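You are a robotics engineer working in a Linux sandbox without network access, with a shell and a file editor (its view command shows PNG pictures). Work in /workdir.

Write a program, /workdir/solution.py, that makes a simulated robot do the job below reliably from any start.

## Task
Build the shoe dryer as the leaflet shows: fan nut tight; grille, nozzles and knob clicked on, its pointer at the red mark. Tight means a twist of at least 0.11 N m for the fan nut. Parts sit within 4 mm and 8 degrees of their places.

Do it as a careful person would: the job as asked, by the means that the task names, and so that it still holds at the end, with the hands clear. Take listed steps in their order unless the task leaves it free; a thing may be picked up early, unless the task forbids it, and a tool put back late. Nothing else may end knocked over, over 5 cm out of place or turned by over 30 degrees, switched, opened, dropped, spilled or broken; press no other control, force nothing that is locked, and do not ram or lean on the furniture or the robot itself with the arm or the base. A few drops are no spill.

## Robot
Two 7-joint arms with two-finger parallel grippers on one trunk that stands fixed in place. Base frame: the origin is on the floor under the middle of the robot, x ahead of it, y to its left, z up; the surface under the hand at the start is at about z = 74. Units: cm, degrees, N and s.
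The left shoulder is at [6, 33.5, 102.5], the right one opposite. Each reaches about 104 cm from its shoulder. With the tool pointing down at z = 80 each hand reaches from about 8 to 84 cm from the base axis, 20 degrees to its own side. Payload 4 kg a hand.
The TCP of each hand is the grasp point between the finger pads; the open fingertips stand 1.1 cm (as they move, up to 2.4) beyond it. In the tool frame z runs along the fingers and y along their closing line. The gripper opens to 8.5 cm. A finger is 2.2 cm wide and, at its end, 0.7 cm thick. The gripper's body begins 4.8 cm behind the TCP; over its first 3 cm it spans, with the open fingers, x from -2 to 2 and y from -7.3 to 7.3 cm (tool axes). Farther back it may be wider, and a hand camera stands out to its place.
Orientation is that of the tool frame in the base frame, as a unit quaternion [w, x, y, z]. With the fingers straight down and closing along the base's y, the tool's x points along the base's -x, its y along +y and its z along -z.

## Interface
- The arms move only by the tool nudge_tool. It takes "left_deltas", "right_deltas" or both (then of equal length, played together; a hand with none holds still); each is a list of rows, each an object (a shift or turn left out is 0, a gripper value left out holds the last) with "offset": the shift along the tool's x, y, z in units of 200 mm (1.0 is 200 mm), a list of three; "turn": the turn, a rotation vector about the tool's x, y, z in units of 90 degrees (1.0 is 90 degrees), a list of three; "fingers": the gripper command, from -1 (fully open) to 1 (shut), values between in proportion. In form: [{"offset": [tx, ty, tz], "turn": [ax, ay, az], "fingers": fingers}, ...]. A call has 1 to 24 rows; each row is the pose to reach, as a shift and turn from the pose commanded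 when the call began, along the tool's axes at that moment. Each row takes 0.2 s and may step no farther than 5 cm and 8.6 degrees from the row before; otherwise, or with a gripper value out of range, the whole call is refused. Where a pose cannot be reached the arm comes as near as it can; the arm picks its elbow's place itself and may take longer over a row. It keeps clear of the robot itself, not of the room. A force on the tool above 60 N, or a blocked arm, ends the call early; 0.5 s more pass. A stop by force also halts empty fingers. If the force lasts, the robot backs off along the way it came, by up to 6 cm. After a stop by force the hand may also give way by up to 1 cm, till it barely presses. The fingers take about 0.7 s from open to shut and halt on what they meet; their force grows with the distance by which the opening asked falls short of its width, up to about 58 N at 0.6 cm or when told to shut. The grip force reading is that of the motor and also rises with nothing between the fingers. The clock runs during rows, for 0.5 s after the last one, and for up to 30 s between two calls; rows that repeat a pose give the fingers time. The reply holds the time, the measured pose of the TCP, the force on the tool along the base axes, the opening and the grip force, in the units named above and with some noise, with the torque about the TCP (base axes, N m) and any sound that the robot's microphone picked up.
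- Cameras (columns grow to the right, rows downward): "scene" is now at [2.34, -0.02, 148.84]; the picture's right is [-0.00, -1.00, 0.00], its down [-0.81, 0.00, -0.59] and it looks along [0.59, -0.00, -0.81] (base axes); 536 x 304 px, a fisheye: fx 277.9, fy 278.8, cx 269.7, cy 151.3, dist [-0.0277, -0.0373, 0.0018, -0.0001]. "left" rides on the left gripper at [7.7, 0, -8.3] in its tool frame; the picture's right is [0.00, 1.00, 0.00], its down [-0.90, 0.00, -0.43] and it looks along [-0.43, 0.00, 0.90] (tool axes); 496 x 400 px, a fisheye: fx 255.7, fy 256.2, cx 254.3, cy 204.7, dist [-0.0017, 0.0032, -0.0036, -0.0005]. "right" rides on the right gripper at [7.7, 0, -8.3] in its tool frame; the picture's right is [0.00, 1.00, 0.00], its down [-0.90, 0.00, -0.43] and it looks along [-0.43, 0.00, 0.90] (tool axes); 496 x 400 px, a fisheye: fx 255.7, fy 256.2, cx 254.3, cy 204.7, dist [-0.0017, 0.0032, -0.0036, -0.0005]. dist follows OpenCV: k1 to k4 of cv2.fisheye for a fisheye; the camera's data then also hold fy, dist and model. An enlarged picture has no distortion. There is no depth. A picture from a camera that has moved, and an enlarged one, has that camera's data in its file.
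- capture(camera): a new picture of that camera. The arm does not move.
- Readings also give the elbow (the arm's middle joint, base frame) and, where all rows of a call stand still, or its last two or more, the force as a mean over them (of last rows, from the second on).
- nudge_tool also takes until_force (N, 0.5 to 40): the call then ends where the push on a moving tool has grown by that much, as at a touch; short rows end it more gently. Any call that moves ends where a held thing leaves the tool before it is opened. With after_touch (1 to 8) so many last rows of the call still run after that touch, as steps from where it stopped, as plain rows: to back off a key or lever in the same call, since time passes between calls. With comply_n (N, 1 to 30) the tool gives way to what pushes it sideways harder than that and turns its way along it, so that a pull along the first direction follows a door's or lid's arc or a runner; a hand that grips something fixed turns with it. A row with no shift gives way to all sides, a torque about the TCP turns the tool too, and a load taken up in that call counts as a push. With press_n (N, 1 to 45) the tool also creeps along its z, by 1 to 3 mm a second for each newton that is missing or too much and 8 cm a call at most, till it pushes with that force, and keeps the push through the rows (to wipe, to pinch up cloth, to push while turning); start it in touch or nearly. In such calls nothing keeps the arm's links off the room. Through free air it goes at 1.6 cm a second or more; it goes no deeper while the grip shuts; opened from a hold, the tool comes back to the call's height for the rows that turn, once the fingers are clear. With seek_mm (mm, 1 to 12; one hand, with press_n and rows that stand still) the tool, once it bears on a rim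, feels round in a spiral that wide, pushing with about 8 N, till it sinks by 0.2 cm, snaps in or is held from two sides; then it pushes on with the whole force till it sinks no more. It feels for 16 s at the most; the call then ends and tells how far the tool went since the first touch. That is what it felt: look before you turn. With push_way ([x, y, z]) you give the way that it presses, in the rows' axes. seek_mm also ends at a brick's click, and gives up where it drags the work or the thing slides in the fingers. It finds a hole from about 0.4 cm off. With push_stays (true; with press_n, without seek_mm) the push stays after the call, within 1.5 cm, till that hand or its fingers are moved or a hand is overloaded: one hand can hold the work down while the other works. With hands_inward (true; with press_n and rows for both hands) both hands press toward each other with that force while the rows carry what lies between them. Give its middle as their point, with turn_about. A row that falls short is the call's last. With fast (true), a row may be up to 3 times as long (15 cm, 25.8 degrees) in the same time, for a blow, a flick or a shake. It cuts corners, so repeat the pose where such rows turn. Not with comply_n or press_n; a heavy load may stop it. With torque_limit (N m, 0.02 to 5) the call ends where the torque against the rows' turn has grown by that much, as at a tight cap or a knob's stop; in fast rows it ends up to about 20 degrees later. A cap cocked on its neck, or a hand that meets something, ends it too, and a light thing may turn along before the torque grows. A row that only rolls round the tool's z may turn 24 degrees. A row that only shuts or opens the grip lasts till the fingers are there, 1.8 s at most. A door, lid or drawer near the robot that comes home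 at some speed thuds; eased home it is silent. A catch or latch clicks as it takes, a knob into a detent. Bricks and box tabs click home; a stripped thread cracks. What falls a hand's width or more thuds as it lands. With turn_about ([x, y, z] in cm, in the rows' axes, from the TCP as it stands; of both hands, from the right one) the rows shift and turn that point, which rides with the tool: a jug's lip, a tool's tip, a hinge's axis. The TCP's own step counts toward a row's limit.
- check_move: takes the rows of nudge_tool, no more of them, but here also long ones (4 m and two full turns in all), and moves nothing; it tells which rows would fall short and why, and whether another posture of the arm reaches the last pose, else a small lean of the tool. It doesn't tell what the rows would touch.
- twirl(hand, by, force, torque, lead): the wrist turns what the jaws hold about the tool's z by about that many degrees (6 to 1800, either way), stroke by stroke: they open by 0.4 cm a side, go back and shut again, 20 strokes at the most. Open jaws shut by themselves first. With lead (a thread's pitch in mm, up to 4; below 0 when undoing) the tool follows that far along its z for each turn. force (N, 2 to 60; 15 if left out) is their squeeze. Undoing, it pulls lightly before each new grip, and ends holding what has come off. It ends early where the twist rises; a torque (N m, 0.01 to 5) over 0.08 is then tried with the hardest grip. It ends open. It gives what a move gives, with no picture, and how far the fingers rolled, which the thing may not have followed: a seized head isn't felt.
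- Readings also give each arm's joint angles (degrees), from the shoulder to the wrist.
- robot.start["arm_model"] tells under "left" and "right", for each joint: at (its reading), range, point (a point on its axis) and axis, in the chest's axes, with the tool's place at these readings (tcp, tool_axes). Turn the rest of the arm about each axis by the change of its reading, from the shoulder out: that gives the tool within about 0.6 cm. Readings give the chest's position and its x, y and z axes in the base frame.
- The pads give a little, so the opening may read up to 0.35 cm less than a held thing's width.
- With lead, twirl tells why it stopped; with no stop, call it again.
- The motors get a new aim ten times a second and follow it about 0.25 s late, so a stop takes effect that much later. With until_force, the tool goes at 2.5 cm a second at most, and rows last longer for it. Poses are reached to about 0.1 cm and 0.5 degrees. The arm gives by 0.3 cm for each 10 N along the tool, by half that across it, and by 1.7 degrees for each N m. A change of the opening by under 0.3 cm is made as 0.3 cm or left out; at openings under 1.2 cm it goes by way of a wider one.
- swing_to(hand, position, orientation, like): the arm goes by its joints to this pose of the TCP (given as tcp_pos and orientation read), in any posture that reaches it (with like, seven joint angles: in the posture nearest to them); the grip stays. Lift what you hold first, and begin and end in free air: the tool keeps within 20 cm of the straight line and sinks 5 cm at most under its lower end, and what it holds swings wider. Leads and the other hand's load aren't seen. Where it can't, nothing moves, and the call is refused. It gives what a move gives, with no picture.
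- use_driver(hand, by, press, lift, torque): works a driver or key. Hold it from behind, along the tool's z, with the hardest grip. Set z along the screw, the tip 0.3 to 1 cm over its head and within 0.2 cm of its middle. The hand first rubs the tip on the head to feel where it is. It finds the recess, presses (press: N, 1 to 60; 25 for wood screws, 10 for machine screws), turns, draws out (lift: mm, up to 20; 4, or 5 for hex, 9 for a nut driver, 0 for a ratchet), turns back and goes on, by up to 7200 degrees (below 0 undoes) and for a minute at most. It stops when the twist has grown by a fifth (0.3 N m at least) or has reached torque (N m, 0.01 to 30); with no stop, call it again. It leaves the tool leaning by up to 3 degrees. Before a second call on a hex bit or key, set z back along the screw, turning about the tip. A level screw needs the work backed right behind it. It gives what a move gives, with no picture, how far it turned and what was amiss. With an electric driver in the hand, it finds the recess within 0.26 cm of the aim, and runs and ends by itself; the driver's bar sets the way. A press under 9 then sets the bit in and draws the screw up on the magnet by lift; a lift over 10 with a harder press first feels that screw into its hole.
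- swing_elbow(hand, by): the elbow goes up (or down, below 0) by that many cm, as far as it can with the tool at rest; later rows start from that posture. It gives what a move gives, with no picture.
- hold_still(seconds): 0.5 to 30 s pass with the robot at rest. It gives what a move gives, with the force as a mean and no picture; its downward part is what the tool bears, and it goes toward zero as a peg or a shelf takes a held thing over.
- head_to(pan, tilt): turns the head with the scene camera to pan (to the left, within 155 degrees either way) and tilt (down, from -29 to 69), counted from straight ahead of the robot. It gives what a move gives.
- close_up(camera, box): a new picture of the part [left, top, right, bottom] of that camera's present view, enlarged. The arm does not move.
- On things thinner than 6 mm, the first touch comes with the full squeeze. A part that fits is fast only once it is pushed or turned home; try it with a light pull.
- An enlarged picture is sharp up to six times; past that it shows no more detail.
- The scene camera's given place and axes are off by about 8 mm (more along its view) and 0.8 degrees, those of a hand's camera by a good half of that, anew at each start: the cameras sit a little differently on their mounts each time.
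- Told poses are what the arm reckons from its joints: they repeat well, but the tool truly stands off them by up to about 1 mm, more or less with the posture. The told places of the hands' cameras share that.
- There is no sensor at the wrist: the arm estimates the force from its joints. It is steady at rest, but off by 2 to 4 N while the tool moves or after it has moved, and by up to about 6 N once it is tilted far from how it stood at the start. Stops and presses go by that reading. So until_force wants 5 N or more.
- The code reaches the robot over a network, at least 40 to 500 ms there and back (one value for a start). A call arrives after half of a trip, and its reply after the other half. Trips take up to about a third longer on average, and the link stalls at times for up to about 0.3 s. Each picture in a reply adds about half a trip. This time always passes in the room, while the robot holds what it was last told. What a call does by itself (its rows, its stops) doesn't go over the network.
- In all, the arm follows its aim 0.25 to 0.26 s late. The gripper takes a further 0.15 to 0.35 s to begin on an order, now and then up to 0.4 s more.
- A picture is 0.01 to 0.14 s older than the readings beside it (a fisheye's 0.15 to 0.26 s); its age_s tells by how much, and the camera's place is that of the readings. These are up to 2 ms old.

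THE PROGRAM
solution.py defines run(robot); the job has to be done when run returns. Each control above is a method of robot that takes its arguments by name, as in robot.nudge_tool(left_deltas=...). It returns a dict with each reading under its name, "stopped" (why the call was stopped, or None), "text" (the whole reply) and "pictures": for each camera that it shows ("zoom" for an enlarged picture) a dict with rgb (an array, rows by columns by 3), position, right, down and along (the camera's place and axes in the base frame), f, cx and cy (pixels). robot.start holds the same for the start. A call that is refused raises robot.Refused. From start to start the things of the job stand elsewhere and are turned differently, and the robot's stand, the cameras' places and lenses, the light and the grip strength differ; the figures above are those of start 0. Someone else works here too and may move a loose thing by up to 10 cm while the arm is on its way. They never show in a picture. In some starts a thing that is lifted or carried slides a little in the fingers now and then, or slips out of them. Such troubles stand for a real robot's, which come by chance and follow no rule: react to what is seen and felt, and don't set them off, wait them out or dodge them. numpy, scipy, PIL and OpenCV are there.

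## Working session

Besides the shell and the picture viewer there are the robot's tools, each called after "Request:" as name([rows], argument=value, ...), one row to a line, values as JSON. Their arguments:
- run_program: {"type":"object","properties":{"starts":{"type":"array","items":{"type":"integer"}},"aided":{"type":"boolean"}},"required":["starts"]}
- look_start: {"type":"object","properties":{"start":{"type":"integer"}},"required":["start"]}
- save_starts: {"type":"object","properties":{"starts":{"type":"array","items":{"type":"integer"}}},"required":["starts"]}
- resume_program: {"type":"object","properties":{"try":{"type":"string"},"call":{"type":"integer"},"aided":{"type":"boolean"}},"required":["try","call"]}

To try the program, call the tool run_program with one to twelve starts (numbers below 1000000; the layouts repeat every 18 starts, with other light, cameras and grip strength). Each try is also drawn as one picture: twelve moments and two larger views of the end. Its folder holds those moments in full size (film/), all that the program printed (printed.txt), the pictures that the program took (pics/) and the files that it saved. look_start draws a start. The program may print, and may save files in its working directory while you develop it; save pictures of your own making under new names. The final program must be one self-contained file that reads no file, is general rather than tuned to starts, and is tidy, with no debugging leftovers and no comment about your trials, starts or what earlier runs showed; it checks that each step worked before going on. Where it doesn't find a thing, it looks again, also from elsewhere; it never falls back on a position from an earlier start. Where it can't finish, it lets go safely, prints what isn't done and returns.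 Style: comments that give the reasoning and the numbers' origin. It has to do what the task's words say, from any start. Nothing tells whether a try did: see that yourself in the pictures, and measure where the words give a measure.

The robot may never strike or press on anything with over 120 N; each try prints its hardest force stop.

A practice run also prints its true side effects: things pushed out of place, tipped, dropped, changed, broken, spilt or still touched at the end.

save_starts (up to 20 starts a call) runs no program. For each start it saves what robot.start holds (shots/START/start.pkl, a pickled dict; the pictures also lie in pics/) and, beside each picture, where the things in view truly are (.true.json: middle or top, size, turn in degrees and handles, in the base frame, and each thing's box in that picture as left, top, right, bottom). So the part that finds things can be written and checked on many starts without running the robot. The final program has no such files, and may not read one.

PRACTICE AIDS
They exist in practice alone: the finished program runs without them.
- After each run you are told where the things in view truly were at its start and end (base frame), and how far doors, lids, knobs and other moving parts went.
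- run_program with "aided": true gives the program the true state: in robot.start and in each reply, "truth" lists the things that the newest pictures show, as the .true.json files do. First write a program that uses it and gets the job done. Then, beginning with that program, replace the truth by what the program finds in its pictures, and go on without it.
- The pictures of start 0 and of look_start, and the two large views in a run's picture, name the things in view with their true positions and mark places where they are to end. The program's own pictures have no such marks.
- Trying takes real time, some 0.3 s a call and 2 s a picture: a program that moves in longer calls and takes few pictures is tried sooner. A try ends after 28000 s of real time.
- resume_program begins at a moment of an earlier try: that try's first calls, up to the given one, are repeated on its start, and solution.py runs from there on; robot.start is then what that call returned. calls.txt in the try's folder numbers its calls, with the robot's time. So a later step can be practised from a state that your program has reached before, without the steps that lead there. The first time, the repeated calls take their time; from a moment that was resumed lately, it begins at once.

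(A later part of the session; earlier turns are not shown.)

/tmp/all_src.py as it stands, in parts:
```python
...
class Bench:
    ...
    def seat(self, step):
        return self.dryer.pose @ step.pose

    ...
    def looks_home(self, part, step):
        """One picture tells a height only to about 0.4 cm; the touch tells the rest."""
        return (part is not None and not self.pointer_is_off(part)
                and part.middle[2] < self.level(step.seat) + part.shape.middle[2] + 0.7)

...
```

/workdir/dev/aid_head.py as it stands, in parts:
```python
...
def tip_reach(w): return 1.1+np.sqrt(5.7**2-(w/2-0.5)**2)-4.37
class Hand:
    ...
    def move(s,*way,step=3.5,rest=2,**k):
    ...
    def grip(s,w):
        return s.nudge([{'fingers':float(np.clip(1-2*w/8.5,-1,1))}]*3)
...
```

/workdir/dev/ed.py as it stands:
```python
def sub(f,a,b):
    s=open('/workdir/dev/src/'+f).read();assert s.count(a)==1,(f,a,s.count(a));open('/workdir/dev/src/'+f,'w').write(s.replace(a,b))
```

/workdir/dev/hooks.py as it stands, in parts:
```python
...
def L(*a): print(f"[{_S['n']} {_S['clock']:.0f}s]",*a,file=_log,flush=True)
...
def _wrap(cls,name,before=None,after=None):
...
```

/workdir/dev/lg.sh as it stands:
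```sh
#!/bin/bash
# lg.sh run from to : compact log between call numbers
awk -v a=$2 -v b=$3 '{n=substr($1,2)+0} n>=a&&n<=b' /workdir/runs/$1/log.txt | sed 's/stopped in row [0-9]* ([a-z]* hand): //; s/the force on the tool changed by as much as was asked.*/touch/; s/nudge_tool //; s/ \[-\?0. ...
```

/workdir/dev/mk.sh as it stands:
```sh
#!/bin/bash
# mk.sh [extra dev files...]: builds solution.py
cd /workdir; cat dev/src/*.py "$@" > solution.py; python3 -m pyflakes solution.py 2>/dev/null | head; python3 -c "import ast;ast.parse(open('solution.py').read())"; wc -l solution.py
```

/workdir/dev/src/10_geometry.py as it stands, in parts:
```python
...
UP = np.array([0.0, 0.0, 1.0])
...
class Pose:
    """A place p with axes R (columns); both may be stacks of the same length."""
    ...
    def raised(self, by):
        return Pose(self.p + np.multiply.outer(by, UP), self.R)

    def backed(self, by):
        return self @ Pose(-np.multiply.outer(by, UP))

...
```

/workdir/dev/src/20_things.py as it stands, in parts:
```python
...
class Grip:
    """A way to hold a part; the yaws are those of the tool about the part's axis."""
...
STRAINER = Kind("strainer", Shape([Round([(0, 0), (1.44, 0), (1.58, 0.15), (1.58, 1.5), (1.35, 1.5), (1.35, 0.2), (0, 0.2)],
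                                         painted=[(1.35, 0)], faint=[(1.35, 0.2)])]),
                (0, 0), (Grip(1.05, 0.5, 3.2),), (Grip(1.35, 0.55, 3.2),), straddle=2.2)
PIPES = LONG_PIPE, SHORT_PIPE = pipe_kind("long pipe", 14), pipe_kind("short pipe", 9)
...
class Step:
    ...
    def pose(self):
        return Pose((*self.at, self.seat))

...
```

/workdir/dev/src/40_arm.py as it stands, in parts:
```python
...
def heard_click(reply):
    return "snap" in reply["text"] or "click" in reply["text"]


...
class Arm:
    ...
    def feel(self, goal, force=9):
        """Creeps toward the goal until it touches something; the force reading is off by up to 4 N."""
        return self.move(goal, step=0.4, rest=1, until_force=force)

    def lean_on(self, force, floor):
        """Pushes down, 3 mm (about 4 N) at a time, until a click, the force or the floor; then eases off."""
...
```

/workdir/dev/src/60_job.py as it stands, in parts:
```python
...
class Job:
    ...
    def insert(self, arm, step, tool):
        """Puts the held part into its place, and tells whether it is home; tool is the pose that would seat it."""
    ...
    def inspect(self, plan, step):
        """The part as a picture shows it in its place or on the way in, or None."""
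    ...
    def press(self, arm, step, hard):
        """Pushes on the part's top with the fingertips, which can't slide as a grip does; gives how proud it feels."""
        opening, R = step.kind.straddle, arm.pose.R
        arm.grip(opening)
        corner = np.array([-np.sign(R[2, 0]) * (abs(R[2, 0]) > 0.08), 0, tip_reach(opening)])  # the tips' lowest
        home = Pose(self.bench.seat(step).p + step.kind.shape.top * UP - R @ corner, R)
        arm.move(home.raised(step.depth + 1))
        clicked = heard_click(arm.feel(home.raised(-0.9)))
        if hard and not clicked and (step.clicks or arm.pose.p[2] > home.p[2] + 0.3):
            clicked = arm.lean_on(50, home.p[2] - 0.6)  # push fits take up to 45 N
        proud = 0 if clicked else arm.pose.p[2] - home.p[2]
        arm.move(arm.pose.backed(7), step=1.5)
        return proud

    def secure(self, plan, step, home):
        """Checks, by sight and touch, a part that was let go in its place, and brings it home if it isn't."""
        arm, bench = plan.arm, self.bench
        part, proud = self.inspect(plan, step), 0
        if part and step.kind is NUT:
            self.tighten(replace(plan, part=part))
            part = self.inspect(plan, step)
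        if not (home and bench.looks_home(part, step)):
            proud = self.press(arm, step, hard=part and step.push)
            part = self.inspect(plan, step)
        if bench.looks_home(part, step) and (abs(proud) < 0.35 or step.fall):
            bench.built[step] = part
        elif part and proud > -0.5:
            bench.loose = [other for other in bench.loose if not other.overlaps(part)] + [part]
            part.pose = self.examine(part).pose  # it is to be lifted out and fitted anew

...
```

```bash
cd /workdir; cat > /tmp/e1.py <<'EOF'
import sys;sys.path.insert(0,'dev')
from ed import sub
sub('60_job.py','''        corner = np.array([-np.sign(R[2, 0]) * (abs(R[2, 0]) > 0.08), 0, tip_reach(opening)])  # the tips' lowest
        home = Pose(self.bench.seat(step).p + step.kind.shape.top * UP - R @ corner, R)
        arm.move(home.raised(step.depth + 1))
        clicked = heard_click(arm.feel(home.raised(-0.9)))
        if hard and not clicked and (step.clicks or arm.pose.p[2] > home.p[2] + 0.3):
            clicked = arm.lean_on(50, home.p[2] - 0.6)  # push fits take up to 45 N
''','''        corner = np.array([-np.sign(R[2, 0]) * (abs(R[2, 0]) > 0.08), 0, tip_reach(opening)])  # the tips' lowest
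        home = Pose(self.bench.seat(step).p + step.kind.shape.top * UP - R @ corner, R)
        arm.move(home.raised(step.depth + 1))
        clicked = heard_click(arm.feel(home.raised(-0.9)))
        if hard and not clicked and (step.clicks or arm.pose.p[2] > home.p[2] + 0.3):
            clicked = arm.lean_on(50, home.p[2] - 0.6)  # push fits take up to 45 N
''')
sub('60_job.py','''    def secure(self, plan, step, home):
''','''    def poke(self, arm, step):
        """Levels a strainer that is cocked in its socket, so that it drops; opened 6 mm, the tips bear on its rim."""
        arm.grip(0.6)
        rim = Pose(self.bench.seat(step).raised(step.depth).p, arm.pose.R).backed(tip_reach(0.6))
        arm.move(rim.raised(2.5))
        arm.feel(rim.raised(-1.5))
        arm.lean_on(15, rim.p[2] - 1.8)  # deeper down the fingers are thicker than the socket
        arm.move(arm.pose.backed(8), step=1.5)

    def secure(self, plan, step, home):
''')
sub('60_job.py','''        if not (home and bench.looks_home(part, step)):
            proud = self.press(arm, step, hard=part and step.push)
            part = self.inspect(plan, step)
        if bench.looks_home(part, step) and (abs(proud) < 0.35 or step.fall):
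''','''        if not (home and bench.looks_home(part, step)):
            if step.kind is not STRAINER:
                proud = self.press(arm, step, hard=part and step.push)
            elif part:
                self.poke(arm, step)
            part = self.inspect(plan, step)
        if bench.looks_home(part, step) and abs(proud) < 0.35:
''')
sub('20_things.py','''(Grip(1.35, 0.55, 3.2),), straddle=2.2)''','''(Grip(1.35, 0.55, 3.2),))''')
EOF
python3 /tmp/e1.py; cat >> dev/hooks.py <<'EOF'
_wrap(Job,'poke',lambda j,a,s:L('  poke'))
EOF
OMP_NUM_THREADS=1 python3 dev/t_plan.py 3 2>&1 | tail -3; dev/mk.sh dev/hooks.py; sed -n '/def secure/,/def try_place/p' dev/src/60_job.py
```

```text
3 4s fan :r10(18,8)m-2 fan :r0(-9,7)m-3 filt:l10(-1,5)m1 gril:r10(34,8)m1 knob:r0(-91,-14)m-0 cart:l10(89,-27)m1 stra:r19(6,-18)m-2 stra:l0(-8,2)m-1 stra:l0(-17,6)m-1 stra:l0(18,-3)m-1 long:l19(-0,-1)m1 long:l10(3,2)m2 shor:l0(-6,6)m3 shor:l0(-64,-3)m3 blue:l19(105,-1)m-0 blue:l10(-80,2)m1 oran:l0(4,6)m2 oran:l0(3,12)m2
1829 solution.py
    def secure(self, plan, step, home):
        """Checks, by sight and touch, a part that was let go in its place, and brings it home if it isn't."""
        arm, bench = plan.arm, self.bench
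        part, proud = self.inspect(plan, step), 0
        if part and step.kind is NUT:
            self.tighten(replace(plan, part=part))
            part = self.inspect(plan, step)
        if not (home and bench.looks_home(part, step)):
            if step.kind is not STRAINER:
                proud = self.press(arm, step, hard=part and step.push)
            elif part:
                self.poke(arm, step)
            part = self.inspect(plan, step)
        if bench.looks_home(part, step) and abs(proud) < 0.35:
            bench.built[step] = part
        elif part and proud > -0.5:
            bench.loose = [other for other in bench.loose if not other.overlaps(part)] + [part]
            part.pose = self.examine(part).pose  # it is to be lifted out and fitted anew

    def try_place(self, step):
```

Request:
run_program(starts=[1015,1016,1017,1018,1019,1024,1025,1026,1027], aided=true)

```text
start 1015: the program ran to its end; ended at 1083 s after 485 calls; force stops 0; side effects: none; picture: runs/025_start1015/film.png
truly, at the start (base frame, cm): fan wheel middle [58.2, -35.8, 76.3], turned -34.0 degrees; dust filter middle [34.1, -44.4, 75.9], turned -78.0 degrees; scent cartridge middle [33.3, -32.1, 77.4], turned 82.0 degrees; lint strainer middle [42.5, 9.0, 75.6], turned -90.0 degrees; long air pipe middle [62.5, 30.0, 81.9], turned -90.0 degrees; lint strainer middle [42.5, 16.0, 75.6], turned -90.0 degrees; long air pipe middle [62.5, 16.0, 81.9], turned -90.0 degrees; lint strainer middle [42.5, 23.0, 75.6], turned -90.0 degrees; short air pipe middle [62.5, 9.0, 79.4], turned -90.0 degrees; lint strainer middle [42.5, 30.0, 75.6], turned -90.0 degrees; short air pipe middle [62.5, 23.0, 79.4], turned -90.0 degrees; fan nut middle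 [47.0, -33.7, 75.5], turned -144.0 degrees; fan grille middle [60.5, -49.5, 76.7], turned -90.0 degrees; timer knob middle [42.9, -51.9, 75.9], turned 39.0 degrees; blue shoe nozzle middle [52.0, 9.0, 78.0], turned -90.0 degrees; blue shoe nozzle middle [52.0, 24.0, 78.0], turned -90.0 degrees
truly, at the end (base frame, cm): fan wheel middle [54.1, -12.0, 78.2], turned 6.0 degrees; dust filter middle [54.1, -12.1, 82.1], turned -34.0 degrees; scent cartridge middle [63.8, -12.0, 80.4], turned 90.0 degrees; lint strainer middle [45.6, -22.9, 78.6], turned -134.0 degrees; long air pipe middle [62.6, -1.1, 86.4], turned -120.0 degrees; lint strainer middle [62.7, -22.8, 78.6], turned -120.0 degrees; long air pipe middle [62.6, -22.7, 86.4], turned -119.0 degrees; lint strainer middle [62.6, -1.3, 78.6], turned -105.0 degrees; short air pipe middle [45.6, -1.1, 83.9], turned -104.0 degrees; lint strainer middle [45.7, -1.2, 78.6], turned -151.0 degrees; short air pipe middle [45.6, -22.8, 83.9], turned -135.0 degrees; fan nut middle [54.1, -12.0, 80.3], turned -66.0 degrees; fan grille middle [54.1, -12.0, 83.6], turned -45.0 degrees; timer knob middle [44.3, -12.0, 81.5], turned -90.0 degrees; blue shoe nozzle middle [62.6, -22.7, 95.0], turned -157.0 degrees; blue shoe nozzle middle [62.6, -1.1, 95.0], turned -30.0 degrees
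Trouble: a part slipped out of the fingers.
The shoe dryer is built.

start 1016: the program ran to its end; ended at 1179 s after 529 calls; force stops 0; side effects: none; picture: runs/025_start1016/film.png
truly, at the start (base frame, cm): fan wheel middle [61.5, -30.5, 76.3], turned -90.0 degrees; dust filter middle [34.8, -42.7, 75.9], turned 50.0 degrees; scent cartridge middle [46.1, -36.7, 77.4], turned 54.0 degrees; lint strainer middle [42.5, 14.0, 75.6], turned -90.0 degrees; long air pipe middle [65.9, 35.2, 81.9], turned 43.0 degrees; lint strainer middle [42.5, 21.0, 75.6], turned -90.0 degrees; long air pipe middle [62.5, 21.0, 81.9], turned -90.0 degrees; lint strainer middle [42.5, 28.0, 75.6], turned -90.0 degrees; short air pipe middle [62.5, 14.0, 79.4], turned -90.0 degrees; lint strainer middle [42.5, 35.0, 75.6], turned -90.0 degrees; short air pipe middle [62.5, 28.0, 79.4], turned -90.0 degrees; fan nut middle [50.9, -30.1, 75.5], turned 170.0 degrees; fan grille middle [60.5, -44.5, 76.7], turned -90.0 degrees; timer knob middle [49.5, -45.7, 75.9], turned -83.0 degrees; blue shoe nozzle middle [52.0, 14.0, 78.0], turned -90.0 degrees; blue shoe nozzle middle [52.0, 29.0, 78.0], turned -90.0 degrees
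truly, at the end (base frame, cm): fan wheel middle [54.2, -7.0, 78.2], turned -80.0 degrees; dust filter middle [54.2, -6.9, 82.0], turned 112.0 degrees; scent cartridge middle [63.9, -6.9, 80.4], turned 90.0 degrees; lint strainer middle [62.6, -17.7, 78.6], turned -136.0 degrees; long air pipe middle [62.6, -17.8, 86.4], turned -47.0 degrees; lint strainer middle [62.6, 3.8, 78.6], turned -105.0 degrees; long air pipe middle [62.6, 3.8, 86.4], turned -105.0 degrees; lint strainer middle [45.7, -17.8, 78.6], turned -60.0 degrees; short air pipe middle [45.6, 3.9, 83.9], turned -91.0 degrees; lint strainer middle [45.6, 3.9, 78.6], turned -121.0 degrees; short air pipe middle [45.7, -17.8, 83.9], turned -127.0 degrees; fan nut middle [54.2, -7.0, 80.3], turned -165.0 degrees; fan grille middle [54.2, -7.0, 83.6], turned -45.0 degrees; timer knob middle [44.4, -7.0, 81.5], turned -89.0 degrees; blue shoe nozzle middle [62.6, -17.8, 95.0], turned -150.0 degrees; blue shoe nozzle middle [62.6, 3.8, 95.0], turned -30.0 degrees
Trouble: a part slipped out of the fingers.
The shoe dryer is built.

start 1017: the program ran to its end; ended at 947 s after 455 calls; force stops 0; side effects: none; picture: runs/025_start1017/film.png
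truly, at the start (base frame, cm): fan wheel middle [32.1, -37.9, 76.3], turned -24.0 degrees; dust filter middle [38.5, -51.7, 75.9], turned -145.0 degrees; scent cartridge middle [56.4, -36.8, 77.4], turned 53.0 degrees; lint strainer middle [42.5, 9.0, 75.6], turned -90.0 degrees; long air pipe middle [63.2, 32.6, 82.0], turned -3.0 degrees; lint strainer middle [42.5, 16.0, 75.6], turned -90.0 degrees; long air pipe middle [62.5, 16.0, 81.9], turned -90.0 degrees; lint strainer middle [42.5, 23.0, 75.6], turned -90.0 degrees; short air pipe middle [62.5, 9.0, 79.4], turned -90.0 degrees; lint strainer middle [44.0, 31.6, 75.6], turned -177.0 degrees; short air pipe middle [62.5, 23.0, 79.4], turned -90.0 degrees; fan nut middle [50.6, -55.3, 75.5], turned 171.0 degrees; fan grille middle [60.5, -49.5, 76.7], turned -90.0 degrees; timer knob middle [45.9, -40.4, 75.9], turned 178.0 degrees; blue shoe nozzle middle [52.0, 9.0, 78.0], turned -90.0 degrees; blue shoe nozzle middle [52.0, 24.0, 78.0], turned -90.0 degrees
truly, at the end (base frame, cm): fan wheel middle [54.2, -12.0, 78.2], turned 20.0 degrees; dust filter middle [54.1, -12.0, 82.0], turned -89.0 degrees; scent cartridge middle [63.8, -12.0, 80.4], turned 90.0 degrees; lint strainer middle [45.6, -22.7, 78.6], turned -116.0 degrees; long air pipe middle [62.7, -1.2, 86.4], turned -30.0 degrees; lint strainer middle [62.6, -22.7, 78.6], turned -120.0 degrees; long air pipe middle [62.6, -22.8, 86.4], turned -120.0 degrees; lint strainer middle [62.6, -1.2, 78.6], turned -105.0 degrees; short air pipe middle [45.6, -1.1, 83.9], turned -90.0 degrees; lint strainer middle [45.6, -1.2, 78.6], turned 141.0 degrees; short air pipe middle [45.6, -22.8, 83.9], turned -135.0 degrees; fan nut middle [54.1, -12.0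, 80.3], turned -137.0 degrees; fan grille middle [54.1, -12.0, 83.6], turned -45.0 degrees; timer knob middle [44.3, -12.0, 81.5], turned -91.0 degrees; blue shoe nozzle middle [62.6, -22.8, 95.0], turned -150.0 degrees; blue shoe nozzle middle [62.7, -1.2, 95.0], turned -135.0 degrees
Trouble: the fingers did not get the strainer.
The shoe dryer is built.

start 1018: the program ran to its end; ended at 1052 s after 479 calls; force stops 0; side effects: none; picture: runs/025_start1018/film.png
truly, at the start (base frame, cm): fan wheel middle [61.5, -30.5, 76.3], turned -90.0 degrees; dust filter middle [38.5, -45.0, 75.9], turned -47.0 degrees; scent cartridge middle [51.3, -25.7, 77.4], turned 169.0 degrees; lint strainer middle [42.5, 14.0, 75.6], turned -90.0 degrees; long air pipe middle [67.7, 37.1, 81.9], turned 81.0 degrees; lint strainer middle [42.5, 21.0, 75.6], turned -90.0 degrees; long air pipe middle [62.5, 21.0, 81.9], turned -90.0 degrees; lint strainer middle [42.5, 28.0, 75.6], turned -90.0 degrees; short air pipe middle [62.5, 14.0, 79.4], turned -90.0 degrees; lint strainer middle [43.3, 37.2, 75.6], turned -64.0 degrees; short air pipe middle [62.5, 28.0, 79.4], turned -90.0 degrees; fan nut middle [32.5, -35.9, 75.5], turned 135.0 degrees; fan grille middle [60.5, -44.5, 76.7], turned -90.0 degrees; timer knob middle [54.2, -31.0, 75.9], turned 72.0 degrees; blue shoe nozzle middle [52.0, 14.0, 78.0], turned -90.0 degrees; blue shoe nozzle middle [52.0, 29.0, 78.0], turned -90.0 degrees
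truly, at the end (base frame, cm): fan wheel middle [54.1, -7.0, 78.2], turned -60.0 degrees; dust filter middle [54.2, -6.9, 82.0], turned -2.0 degrees; scent cartridge middle [63.8, -6.9, 80.4], turned 90.0 degrees; lint strainer middle [62.6, -17.8, 78.6], turned -134.0 degrees; long air pipe middle [62.5, -17.7, 86.4], turned -7.0 degrees; lint strainer middle [62.6, 3.9, 78.6], turned -105.0 degrees; long air pipe middle [62.6, 3.9, 86.4], turned -105.0 degrees; lint strainer middle [45.7, -17.8, 78.6], turned -33.0 degrees; short air pipe middle [45.6, 3.9, 83.9], turned -75.0 degrees; lint strainer middle [45.7, 3.9, 78.6], turned -102.0 degrees; short air pipe middle [45.6, -17.7, 83.9], turned -127.0 degrees; fan nut middle [54.1, -7.0, 80.3], turned 170.0 degrees; fan grille middle [54.1, -7.0, 83.6], turned -58.0 degrees; timer knob middle [44.3, -7.0, 81.5], turned -90.0 degrees; blue shoe nozzle middle [62.6, -17.7, 95.0], turned -150.0 degrees; blue shoe nozzle middle [62.6, 3.9, 95.0], turned -30.0 degrees
Trouble: the fingers did not get the grille.
Trouble: a part slipped out of the fingers.
The shoe dryer is built.

start 1019: the program ran to its end; ended at 1029 s after 483 calls; force stops 0; side effects: none; picture: runs/025_start1019/film.png
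truly, at the start (base frame, cm): fan wheel middle [57.2, -29.2, 76.3], turned -115.0 degrees; dust filter middle [42.7, -47.3, 75.9], turned -95.0 degrees; scent cartridge middle [46.0, -40.0, 77.4], turned 1.0 degrees; lint strainer middle [47.5, 14.0, 75.6], turned -90.0 degrees; long air pipe middle [67.5, 35.0, 81.9], turned -90.0 degrees; lint strainer middle [47.5, 21.0, 75.6], turned -90.0 degrees; long air pipe middle [67.5, 21.0, 81.9], turned -90.0 degrees; lint strainer middle [47.5, 28.0, 75.6], turned -90.0 degrees; short air pipe middle [67.5, 14.0, 79.4], turned -90.0 degrees; lint strainer middle [47.5, 35.0, 75.6], turned -90.0 degrees; short air pipe middle [67.5, 28.0, 79.4], turned -90.0 degrees; fan nut middle [42.7, -33.0, 75.5], turned -168.0 degrees; fan grille middle [66.6, -41.8, 76.7], turned -172.0 degrees; timer knob middle [52.8, -39.3, 75.9], turned 133.0 degrees; blue shoe nozzle middle [57.0, 14.0, 78.0], turned -90.0 degrees; blue shoe nozzle middle [57.0, 29.0, 78.0], turned -90.0 degrees
truly, at the end (base frame, cm): fan wheel middle [59.1, -7.0, 78.2], turned -83.0 degrees; dust filter middle [59.2, -6.9, 82.1], turned -20.0 degrees; scent cartridge middle [68.8, -6.9, 80.4], turned -90.0 degrees; lint strainer middle [67.6, 3.8, 78.6], turned -1.0 degrees; long air pipe middle [67.6, 3.8, 86.4], turned -105.0 degrees; lint strainer middle [67.5, -17.8, 78.6], turned -121.0 degrees; long air pipe middle [67.5, -17.7, 86.4], turned -149.0 degrees; lint strainer middle [50.6, -17.8, 78.6], turned -16.0 degrees; short air pipe middle [50.6, 3.9, 83.9], turned -90.0 degrees; lint strainer middle [50.7, 3.8, 78.6], turned -135.0 degrees; short air pipe middle [50.5, -17.7, 83.9], turned -135.0 degrees; fan nut middle [59.1, -7.0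, 80.3], turned -100.0 degrees; fan grille middle [59.1, -7.0, 83.6], turned -127.0 degrees; timer knob middle [49.3, -6.9, 81.5], turned -91.0 degrees; blue shoe nozzle middle [67.5, -17.7, 95.0], turned -135.0 degrees; blue shoe nozzle middle [67.6, 3.8, 95.0], turned -45.0 degrees
The shoe dryer is built.

start 1024: the program ran to its end; ended at 947 s after 457 calls; force stops 0; side effects: none; picture: runs/025_start1024/film.png
truly, at the start (base frame, cm): fan wheel middle [61.5, -35.5, 76.3], turned -90.0 degrees; dust filter middle [47.9, -39.6, 75.9], turned 77.0 degrees; scent cartridge middle [34.9, -37.8, 77.4], turned -122.0 degrees; lint strainer middle [42.5, 9.0, 75.6], turned -90.0 degrees; long air pipe middle [62.5, 30.0, 81.9], turned -90.0 degrees; lint strainer middle [42.5, 16.0, 75.6], turned -90.0 degrees; long air pipe middle [62.5, 16.0, 81.9], turned -90.0 degrees; lint strainer middle [42.5, 23.0, 75.6], turned -90.0 degrees; short air pipe middle [62.5, 9.0, 79.4], turned -90.0 degrees; lint strainer middle [38.1, 31.1, 75.6], turned -113.0 degrees; short air pipe middle [62.5, 23.0, 79.4], turned -90.0 degrees; fan nut middle [34.4, -46.8, 75.5], turned -45.0 degrees; fan grille middle [60.5, -49.5, 76.7], turned -90.0 degrees; timer knob middle [47.4, -56.4, 75.9], turned -116.0 degrees; blue shoe nozzle middle [52.0, 9.0, 78.0], turned -90.0 degrees; blue shoe nozzle middle [52.0, 24.0, 78.0], turned -90.0 degrees
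truly, at the end (base frame, cm): fan wheel middle [54.2, -12.0, 78.2], turned -60.0 degrees; dust filter middle [54.2, -12.0, 82.1], turned 121.0 degrees; scent cartridge middle [63.8, -11.9, 80.4], turned -90.0 degrees; lint strainer middle [45.5, -1.2, 78.6], turned -96.0 degrees; long air pipe middle [62.6, -1.1, 86.4], turned -120.0 degrees; lint strainer middle [62.6, -22.8, 78.6], turned -126.0 degrees; long air pipe middle [62.6, -22.8, 86.4], turned -120.0 degrees; lint strainer middle [62.6, -1.2, 78.6], turned -104.0 degrees; short air pipe middle [45.6, -1.1, 83.9], turned -90.0 degrees; lint strainer middle [45.7, -22.7, 78.6], turned -75.0 degrees; short air pipe middle [45.6, -22.8, 83.9], turned -134.0 degrees; fan nut middle [54.1, -12.0, 80.3], turned 41.0 degrees; fan grille middle [54.1, -12.0, 83.6], turned -45.0 degrees; timer knob middle [44.3, -12.0, 81.5], turned -90.0 degrees; blue shoe nozzle middle [62.6, -22.8, 95.0], turned -150.0 degrees; blue shoe nozzle middle [62.6, -1.1, 95.0], turned -30.0 degrees
Trouble: the fingers did not get the strainer.
The shoe dryer is built.

start 1025: the program ran to its end; ended at 908 s after 443 calls; force stops 0; side effects: none; picture: runs/025_start1025/film.png
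truly, at the start (base frame, cm): fan wheel middle [61.5, -20.5, 76.3], turned -90.0 degrees; dust filter middle [49.5, -21.0, 75.9], turned -90.0 degrees; scent cartridge middle [44.1, -33.6, 77.4], turned -64.0 degrees; lint strainer middle [42.5, 24.0, 75.6], turned -90.0 degrees; long air pipe middle [62.5, 45.0, 81.9], turned -90.0 degrees; lint strainer middle [42.5, 31.0, 75.6], turned -90.0 degrees; long air pipe middle [62.5, 31.0, 81.9], turned -90.0 degrees; lint strainer middle [42.5, 38.0, 75.6], turned -90.0 degrees; short air pipe middle [62.5, 24.0, 79.4], turned -90.0 degrees; lint strainer middle [42.5, 45.0, 75.6], turned -90.0 degrees; short air pipe middle [62.5, 38.0, 79.4], turned -90.0 degrees; fan nut middle [40.1, -27.4, 75.5], turned 104.0 degrees; fan grille middle [62.7, -36.5, 76.7], turned 85.0 degrees; timer knob middle [52.1, -38.6, 75.9], turned -159.0 degrees; blue shoe nozzle middle [52.0, 24.0, 78.0], turned -90.0 degrees; blue shoe nozzle middle [52.0, 39.0, 78.0], turned -90.0 degrees
truly, at the end (base frame, cm): fan wheel middle [54.1, 3.0, 78.2], turned -81.0 degrees; dust filter middle [54.2, 3.1, 82.1], turned -70.0 degrees; scent cartridge middle [63.7, 3.1, 80.4], turned -89.0 degrees; lint strainer middle [62.6, -7.7, 78.6], turned -119.0 degrees; long air pipe middle [62.6, -7.7, 86.4], turned -165.0 degrees; lint strainer middle [45.7, 13.8, 78.6], turned -105.0 degrees; long air pipe middle [62.6, 13.9, 86.4], turned -105.0 degrees; lint strainer middle [45.6, -7.8, 78.6], turned -166.0 degrees; short air pipe middle [45.6, 13.9, 83.9], turned 179.0 degrees; lint strainer middle [62.6, 13.8, 78.6], turned -135.0 degrees; short air pipe middle [45.6, -7.7, 83.9], turned -135.0 degrees; fan nut middle [54.1, 3.1,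 80.3], turned -175.0 degrees; fan grille middle [54.1, 3.1, 83.6], turned 115.0 degrees; timer knob middle [44.3, 3.1, 81.5], turned -91.0 degrees; blue shoe nozzle middle [62.6, -7.7, 95.0], turned -120.0 degrees; blue shoe nozzle middle [62.6, 13.9, 95.0], turned 180.0 degrees
The shoe dryer is built.

start 1026: the program ran to its end; ended at 907 s after 436 calls; force stops 0; side effects: none; picture: runs/025_start1026/film.png
truly, at the start (base frame, cm): fan wheel middle [65.2, -33.7, 76.3], turned -180.0 degrees; dust filter middle [54.5, -31.0, 75.9], turned -90.0 degrees; scent cartridge middle [41.8, -28.1, 77.4], turned 73.0 degrees; lint strainer middle [47.5, 14.0, 75.6], turned -90.0 degrees; long air pipe middle [67.5, 35.0, 81.9], turned -90.0 degrees; lint strainer middle [47.5, 21.0, 75.6], turned -90.0 degrees; long air pipe middle [67.5, 21.0, 81.9], turned -90.0 degrees; lint strainer middle [47.5, 28.0, 75.6], turned -90.0 degrees; short air pipe middle [67.5, 14.0, 79.4], turned -90.0 degrees; lint strainer middle [47.5, 35.0, 75.6], turned -90.0 degrees; short air pipe middle [67.5, 28.0, 79.4], turned -90.0 degrees; fan nut middle [37.8, -40.0, 75.5], turned -140.0 degrees; fan grille middle [64.5, -46.7, 76.7], turned -111.0 degrees; timer knob middle [46.8, -44.6, 75.9], turned 7.0 degrees; blue shoe nozzle middle [57.0, 14.0, 78.0], turned -90.0 degrees; blue shoe nozzle middle [57.0, 29.0, 78.0], turned -90.0 degrees
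truly, at the end (base frame, cm): fan wheel middle [59.1, -6.9, 78.2], turned -150.0 degrees; dust filter middle [59.1, -6.9, 82.1], turned -62.0 degrees; scent cartridge middle [68.8, -6.9, 80.4], turned 90.0 degrees; lint strainer middle [67.6, 3.8, 78.6], turned 0.0 degrees; long air pipe middle [67.6, 3.9, 86.4], turned -120.0 degrees; lint strainer middle [67.6, -17.8, 78.6], turned -120.0 degrees; long air pipe middle [67.6, -17.7, 86.4], turned -150.0 degrees; lint strainer middle [50.6, -17.7, 78.6], turned -15.0 degrees; short air pipe middle [50.6, 3.9, 83.9], turned -90.0 degrees; lint strainer middle [50.6, 3.8, 78.6], turned -105.0 degrees; short air pipe middle [50.5, -17.7, 83.9], turned -135.0 degrees; fan nut middle [59.1, -7.0, 80.3], turned -90.0 degrees; fan grille middle [59.1, -7.0, 83.6], turned -66.0 degrees; timer knob middle [49.3, -7.0, 81.5], turned -89.0 degrees; blue shoe nozzle middle [67.6, -17.7, 95.0], turned -135.0 degrees; blue shoe nozzle middle [67.6, 3.9, 95.0], turned -45.0 degrees
The shoe dryer is built.

start 1027: the program ran to its end; ended at 1046 s after 471 calls; force stops 1, the hardest at 60 N; side effects: none; picture: runs/025_start1027/film.png
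truly, at the start (base frame, cm): fan wheel middle [55.8, -27.0, 76.3], turned -57.0 degrees; dust filter middle [44.5, -26.0, 75.9], turned -90.0 degrees; scent cartridge middle [36.0, -33.6, 77.4], turned -111.0 degrees; lint strainer middle [37.5, 19.0, 75.6], turned -90.0 degrees; long air pipe middle [57.5, 40.0, 81.9], turned -90.0 degrees; lint strainer middle [37.5, 26.0, 75.6], turned -90.0 degrees; long air pipe middle [57.5, 26.0, 81.9], turned -90.0 degrees; lint strainer middle [37.5, 33.0, 75.6], turned -90.0 degrees; short air pipe middle [57.5, 19.0, 79.4], turned -90.0 degrees; lint strainer middle [34.4, 41.4, 75.6], turned 35.0 degrees; short air pipe middle [57.5, 33.0, 79.4], turned -90.0 degrees; fan nut middle [30.3, -32.3, 75.5], turned 167.0 degrees; fan grille middle [55.5, -39.5, 76.7], turned -90.0 degrees; timer knob middle [38.9, -41.5, 75.9], turned 10.0 degrees; blue shoe nozzle middle [47.0, 19.0, 78.0], turned -90.0 degrees; blue shoe nozzle middle [47.0, 34.0, 78.0], turned -90.0 degrees
truly, at the end (base frame, cm): fan wheel middle [49.1, -2.0, 78.2], turned -39.0 degrees; dust filter middle [49.2, -2.0, 82.1], turned -59.0 degrees; scent cartridge middle [58.8, -1.9, 80.4], turned -90.0 degrees; lint strainer middle [57.6, -12.7, 78.6], turned -135.0 degrees; long air pipe middle [57.6, 8.8, 86.4], turned -135.0 degrees; lint strainer middle [57.6, 8.8, 78.6], turned -90.0 degrees; long air pipe middle [57.6, -12.8, 86.4], turned -165.0 degrees; lint strainer middle [40.6, -12.7, 78.6], turned -137.0 degrees; short air pipe middle [40.6, 8.9, 83.9], turned -90.0 degrees; lint strainer middle [40.7, 8.8, 78.6], turned -21.0 degrees; short air pipe middle [40.6, -12.7, 83.9], turned -151.0 degrees; fan nut middle [49.1, -2.0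, 80.3], turned 158.0 degrees; fan grille middle [49.1, -2.0, 83.6], turned -60.0 degrees; timer knob middle [39.3, -2.0, 81.5], turned -88.0 degrees; blue shoe nozzle middle [57.6, -12.8, 95.0], turned -151.0 degrees; blue shoe nozzle middle [57.6, 8.8, 95.0], turned 165.0 degrees
Trouble: the fingers did not get the filter.
The shoe dryer is built.
```

```bash
cd /workdir; for s in 15 16 17 18 24 27; do echo "== $s"; grep -B6 -A14 "TROUBLE" runs/025_start10$s/log.txt | grep -E "TROUBLE|plan |fit pick|survey:|examined|poke" | sed 's/ shown.*err/ err/; s/, /,/g; s/merit.*from/from/' | cut -c1-170; done; echo; grep -B4 -A6 "60 N\|above" runs/025_start1027/log.txt | grep -v identify | cut -c1-220; grep -c poke runs/025_*/log.txt; grep -h "end real" runs/025_*/log.txt
```

```text
== 15
[291 741s]  plan left tilt 10 from [62.5,23.0,74.9] ptilt 0 to [45.7,-22.8,79.4]
[294 746s]   fit pick short pipe score 0.80 err[-0.08,0.01,0.03] truetilt 0
[294 746s]   fit pick short pipe score 0.49 err[-0.07,0.0,0.04] truetilt 0
[298 754s] TROUBLE Trouble a part slipped out of the fingers ['advance','install','carry','move','follow','nudge']
[318 785s] survey: missing [] dryer [54.1,-11.95,80.42] 0.04 odd [('orange nozzle',[49.1,31.9,77.5],85,'')]
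[318 785s]  plan left tilt 10 from [62.5,23.2,74.9] ptilt 0 to [45.6,-22.8,79.4]
[322 796s]   fit pick short pipe score 0.81 err[-0.05,-0.03,0.03] truetilt 0
[322 796s]   fit pick short pipe score 0.50 err[-0.05,-0.03,0.04] truetilt 0
== 16
[102 404s]  plan right tilt 0 from [35.0,-42.7,74.9] ptilt 0 to [54.1,-7.1,81.1]
[105 409s]   fit pick filter score 0.87 err[0.01,-0.09,-0.02] truetilt 0
[105 409s]   fit pick filter score 0.36 err[0.21,-0.39,-0.02] truetilt 0
[110 420s] TROUBLE Trouble a part slipped out of the fingers ['advance','install','carry','travel','go','follow','nudge']
== 17
[227 572s]  plan right tilt 0 from [42.5,8.9,74.9] ptilt 0 to [45.5,-22.8,81.5]
[230 576s]   fit pick strainer score 0.86 err[0.03,-0.06,0.05] truetilt 0
[230 576s]   fit pick strainer score 0.58 err[0.02,-0.1,0.07] truetilt 0
[235 586s] TROUBLE Trouble the fingers did not get the strainer ['advance','install','pick']
[256 619s] survey: missing [] dryer [54.09,-12.03,80.38] 0.07 odd []
[256 619s]  plan right tilt 0 from [47.3,6.9,74.9] ptilt 0 to [45.6,-22.8,81.5]
[259 627s]   fit pick strainer score 0.81 err[-0.02,-0.15,0.04] truetilt 0
[259 627s]   fit pick strainer score 0.55 err[-0.07,-0.2,0.04] truetilt 0
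== 18
[113 412s]  plan right tilt 0 from [60.5,-44.6,74.9] ptilt 0 to [54.0,-7.1,81.8]
[116 417s]   fit pick grille score 0.87 err[-0.04,-0.07,0.09] truetilt 0
[116 417s]   fit pick grille score 0.24 err[0.34,-0.7,0.08] truetilt 0
[121 428s] TROUBLE Trouble the fingers did not get the grille ['advance','install','pick']
[142 462s] survey: missing [] dryer [54.05,-7.02,80.41] 0.01 odd []
[142 462s]  plan right tilt 0 from [60.8,-38.9,74.9] ptilt 0 to [54.1,-7.0,81.8]
[145 471s]   fit pick grille score 0.87 err[-0.09,-0.1,0.06] truetilt 0
[145 471s]   fit pick grille score 0.26 err[0.47,0.37,0.05] truetilt 0
[253 650s]  plan right tilt 10 from [42.6,27.9,74.9] ptilt 0 to [45.5,-17.8,81.6]
[256 655s]   fit pick strainer score 0.91 err[0.06,-0.19,0.08] truetilt 0
[256 655s]   fit pick strainer score 0.60 err[0.05,-0.2,0.1] truetilt 0
[261 665s] TROUBLE Trouble a part slipped out of the fingers ['advance','install','carry','travel','go','follow','nudge']
[282 700s] survey: missing [] dryer [54.12,-6.96,80.41] 0.05 odd []
[282 700s]  plan right tilt 10 from [43.6,25.5,74.9] ptilt 0 to [45.6,-17.8,81.6]
[285 709s]   fit pick strainer score 0.90 err[0.05,-0.17,0.08] truetilt 0
[285 709s]   fit pick strainer score 0.58 err[0.05,-0.18,0.09] truetilt 0
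== 24
[217 558s]  plan right tilt 0 from [42.6,9.0,75.0] ptilt 0 to [45.7,-22.8,81.6]
[220 562s]   fit pick strainer score 0.84 err[-0.06,-0.1,0.12] truetilt 0
[220 562s]   fit pick strainer score 0.57 err[-0.08,-0.12,0.13] truetilt 0
[225 573s] TROUBLE Trouble the fingers did not get the strainer ['advance','install','pick']
[246 605s] survey: missing [] dryer [54.06,-11.88,80.46] 0.06 odd []
[246 605s]  plan right tilt 10 from [38.5,31.0,75.0] ptilt 0 to [45.6,-22.7,81.6]
[249 614s]   fit pick strainer score 0.85 err[-0.05,-0.13,0.12] truetilt 0
[249 614s]   fit pick strainer score 0.60 err[-0.07,-0.14,0.12] truetilt 0
== 27
[98 396s]  plan right tilt 0 from [44.5,-26.0,74.9] ptilt 0 to [49.0,-2.0,81.0]
[102 405s]   fit pick filter score 0.89 err[-0.07,0.06,0.03] truetilt 0
[102 405s]   fit pick filter score 0.41 err[0.45,-0.11,0.02] truetilt 0
[107 416s] TROUBLE Trouble the fingers did not get the filter ['advance','install','pick']
[128 450s] survey: missing [] dryer [48.99,-1.97,80.39] -0.01 odd []
[128 450s]  plan right tilt 0 from [44.2,-33.3,74.9] ptilt 0 to [49.0,-2.0,81.0]
[131 458s]   fit pick filter score 0.91 err[-0.05,0.05,0.04] truetilt 0
[131 458s]   fit pick filter score 0.39 err[0.36,-0.23,0.04] truetilt 0

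[412 951s]   inspect proud 0.59
[415 957s]     nudge_tool {'until_force': 9} z 100.85 F [-1.6, -0.5, 1.5] stopped in row 9 (left hand): the force on the tool changed by as much as was asked; the commanded pose now li
[423 966s]     nudge_tool {} z 100.47 F [-1.4, 0.1, 1.1] heard: snap / stopped in row 2 (left hand): the force on the tool passed its limit at 60 N (the readings are from after the 
[423 966s]   leaned gap -0.03 click True lastF [-2.2, 1.1, 28.4]
[424 968s]   pressed proud 0.00
[425 968s]   inspect proud 0.07
runs/025_start1015/log.txt:0
runs/025_start1016/log.txt:0
runs/025_start1017/log.txt:0
runs/025_start1018/log.txt:0
runs/025_start1019/log.txt:0
runs/025_start1024/log.txt:0
runs/025_start1025/log.txt:0
runs/025_start1026/log.txt:0
runs/025_start1027/log.txt:0
[485 1083s] end real 1657
[529 1178s] end real 1781
[455 947s] end real 1402
[479 1052s] end real 1566
[483 1029s] end real 1662
[457 946s] end real 1486
[443 908s] end real 1434
[436 907s] end real 1427
[471 1046s] end real 1573
```

```bash
cd /workdir; dev/lg.sh 025_start1027 392 425 200 | grep -v identify; echo; grep -h "leaned" runs/025_*/log.txt | sed 's/.*leaned//' | awk '{print $4}' | sort | uniq -c; grep -h "inspect proud" runs/025_*/log.txt | awk '{print $NF}' | sort -n | awk '{a[NR]=$1} END{print a[1],a[2],a[int(NR/2)],a[NR-8],a[NR-4],a[NR-2],a[NR-1],a[NR]}'; grep -h "pressed proud" runs/025_*/log.txt | awk '{print $NF}' | sort -n | tr '\n' ' '; echo; grep -h "examine " runs/025_*/log.txt | cut -c1-100
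```

```text
[394 925s]   gripped 4.93
[397 931s]   fit see_load blue nozzle score 0.70 shown 0.96 n 155 moved [0.09, -0.07, 0.18] [-0.5, -0.9, 0.0] err[-0.05, 0.01, 0.21] truetilt 0
[397 931s]   fit aim dryer score 0.55 shown 0.35 n 271 moved [0.1, -0.0, 0.0] [49.06, -1.91, 80.39]
[397 931s]   fit aim long pipe score 0.73 shown 0.78 n 106 moved [-0.01, 0.0, 0.0] [-0.0, -0.1, 0.0] err[-0.1, -0.0, -0.02] truetilt 0
[399 936s]     {'until_force': 9} z 97.0 F [-0.8, 0.0, -1.1] touch
[409 947s]   leaned gap 0.62 click False lastF [-3.4, 2.0, 30.2]
[409 947s]   inserted gap 0.62 xy [0.08, -0.05] home False
[412 951s]   inspect proud 0.59
[415 957s]     {'until_force': 9} z 100.85 F [-1.6, -0.5, 1.5] touch
[423 966s]     {} z 100.47 F [-1.4, 0.1, 1.1] heard: snap / the force on the tool passed its limit at 60 N (the readings are from after the 
[423 966s]   leaned gap -0.03 click True lastF [-2.2, 1.1, 28.4]
[424 968s]   pressed proud 0.00
[425 968s]   inspect proud 0.07
[425 968s] == step 16 orange nozzle
[425 968s]  plan left tilt 0 merit 2.2 from [47.0, 41.5, 74.9] ptilt 0 to [40.5, -12.7, 86.9]

     76 False
     54 True
-0.17 -0.11 0.05 0.62 0.68 0.74 0.76 0.85
-0.09 -0.08 -0.04 -0.03 -0.03 0.00 0.00 0.00 0.00 0.00 0.00 0.00 0.00 0.00 0.00 0.00 0.00 0.00 0.02 0.02 0.04 0.05 
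[44 89s]  examine orange nozzle [49.1, 31.9, 77.3] tilt 85
[458 1036s]  examine orange nozzle [57.7, 12.6, 78.3] tilt 0
[44 90s]  examine orange nozzle [57.4, 36.6, 77.3] tilt 90
[137 465s]  examine orange nozzle [65.6, -54.8, 78.4] tilt 47
[144 494s]  examine orange nozzle [55.8, 36.5, 77.4] tilt 89
[499 1119s]  examine orange nozzle [65.6, 23.9, 78.2] tilt 0
[44 85s]  examine orange nozzle [55.1, 36.7, 77.4] tilt 90
[439 957s]  examine orange nozzle [70.6, 31.9, 78.3] tilt 0
```

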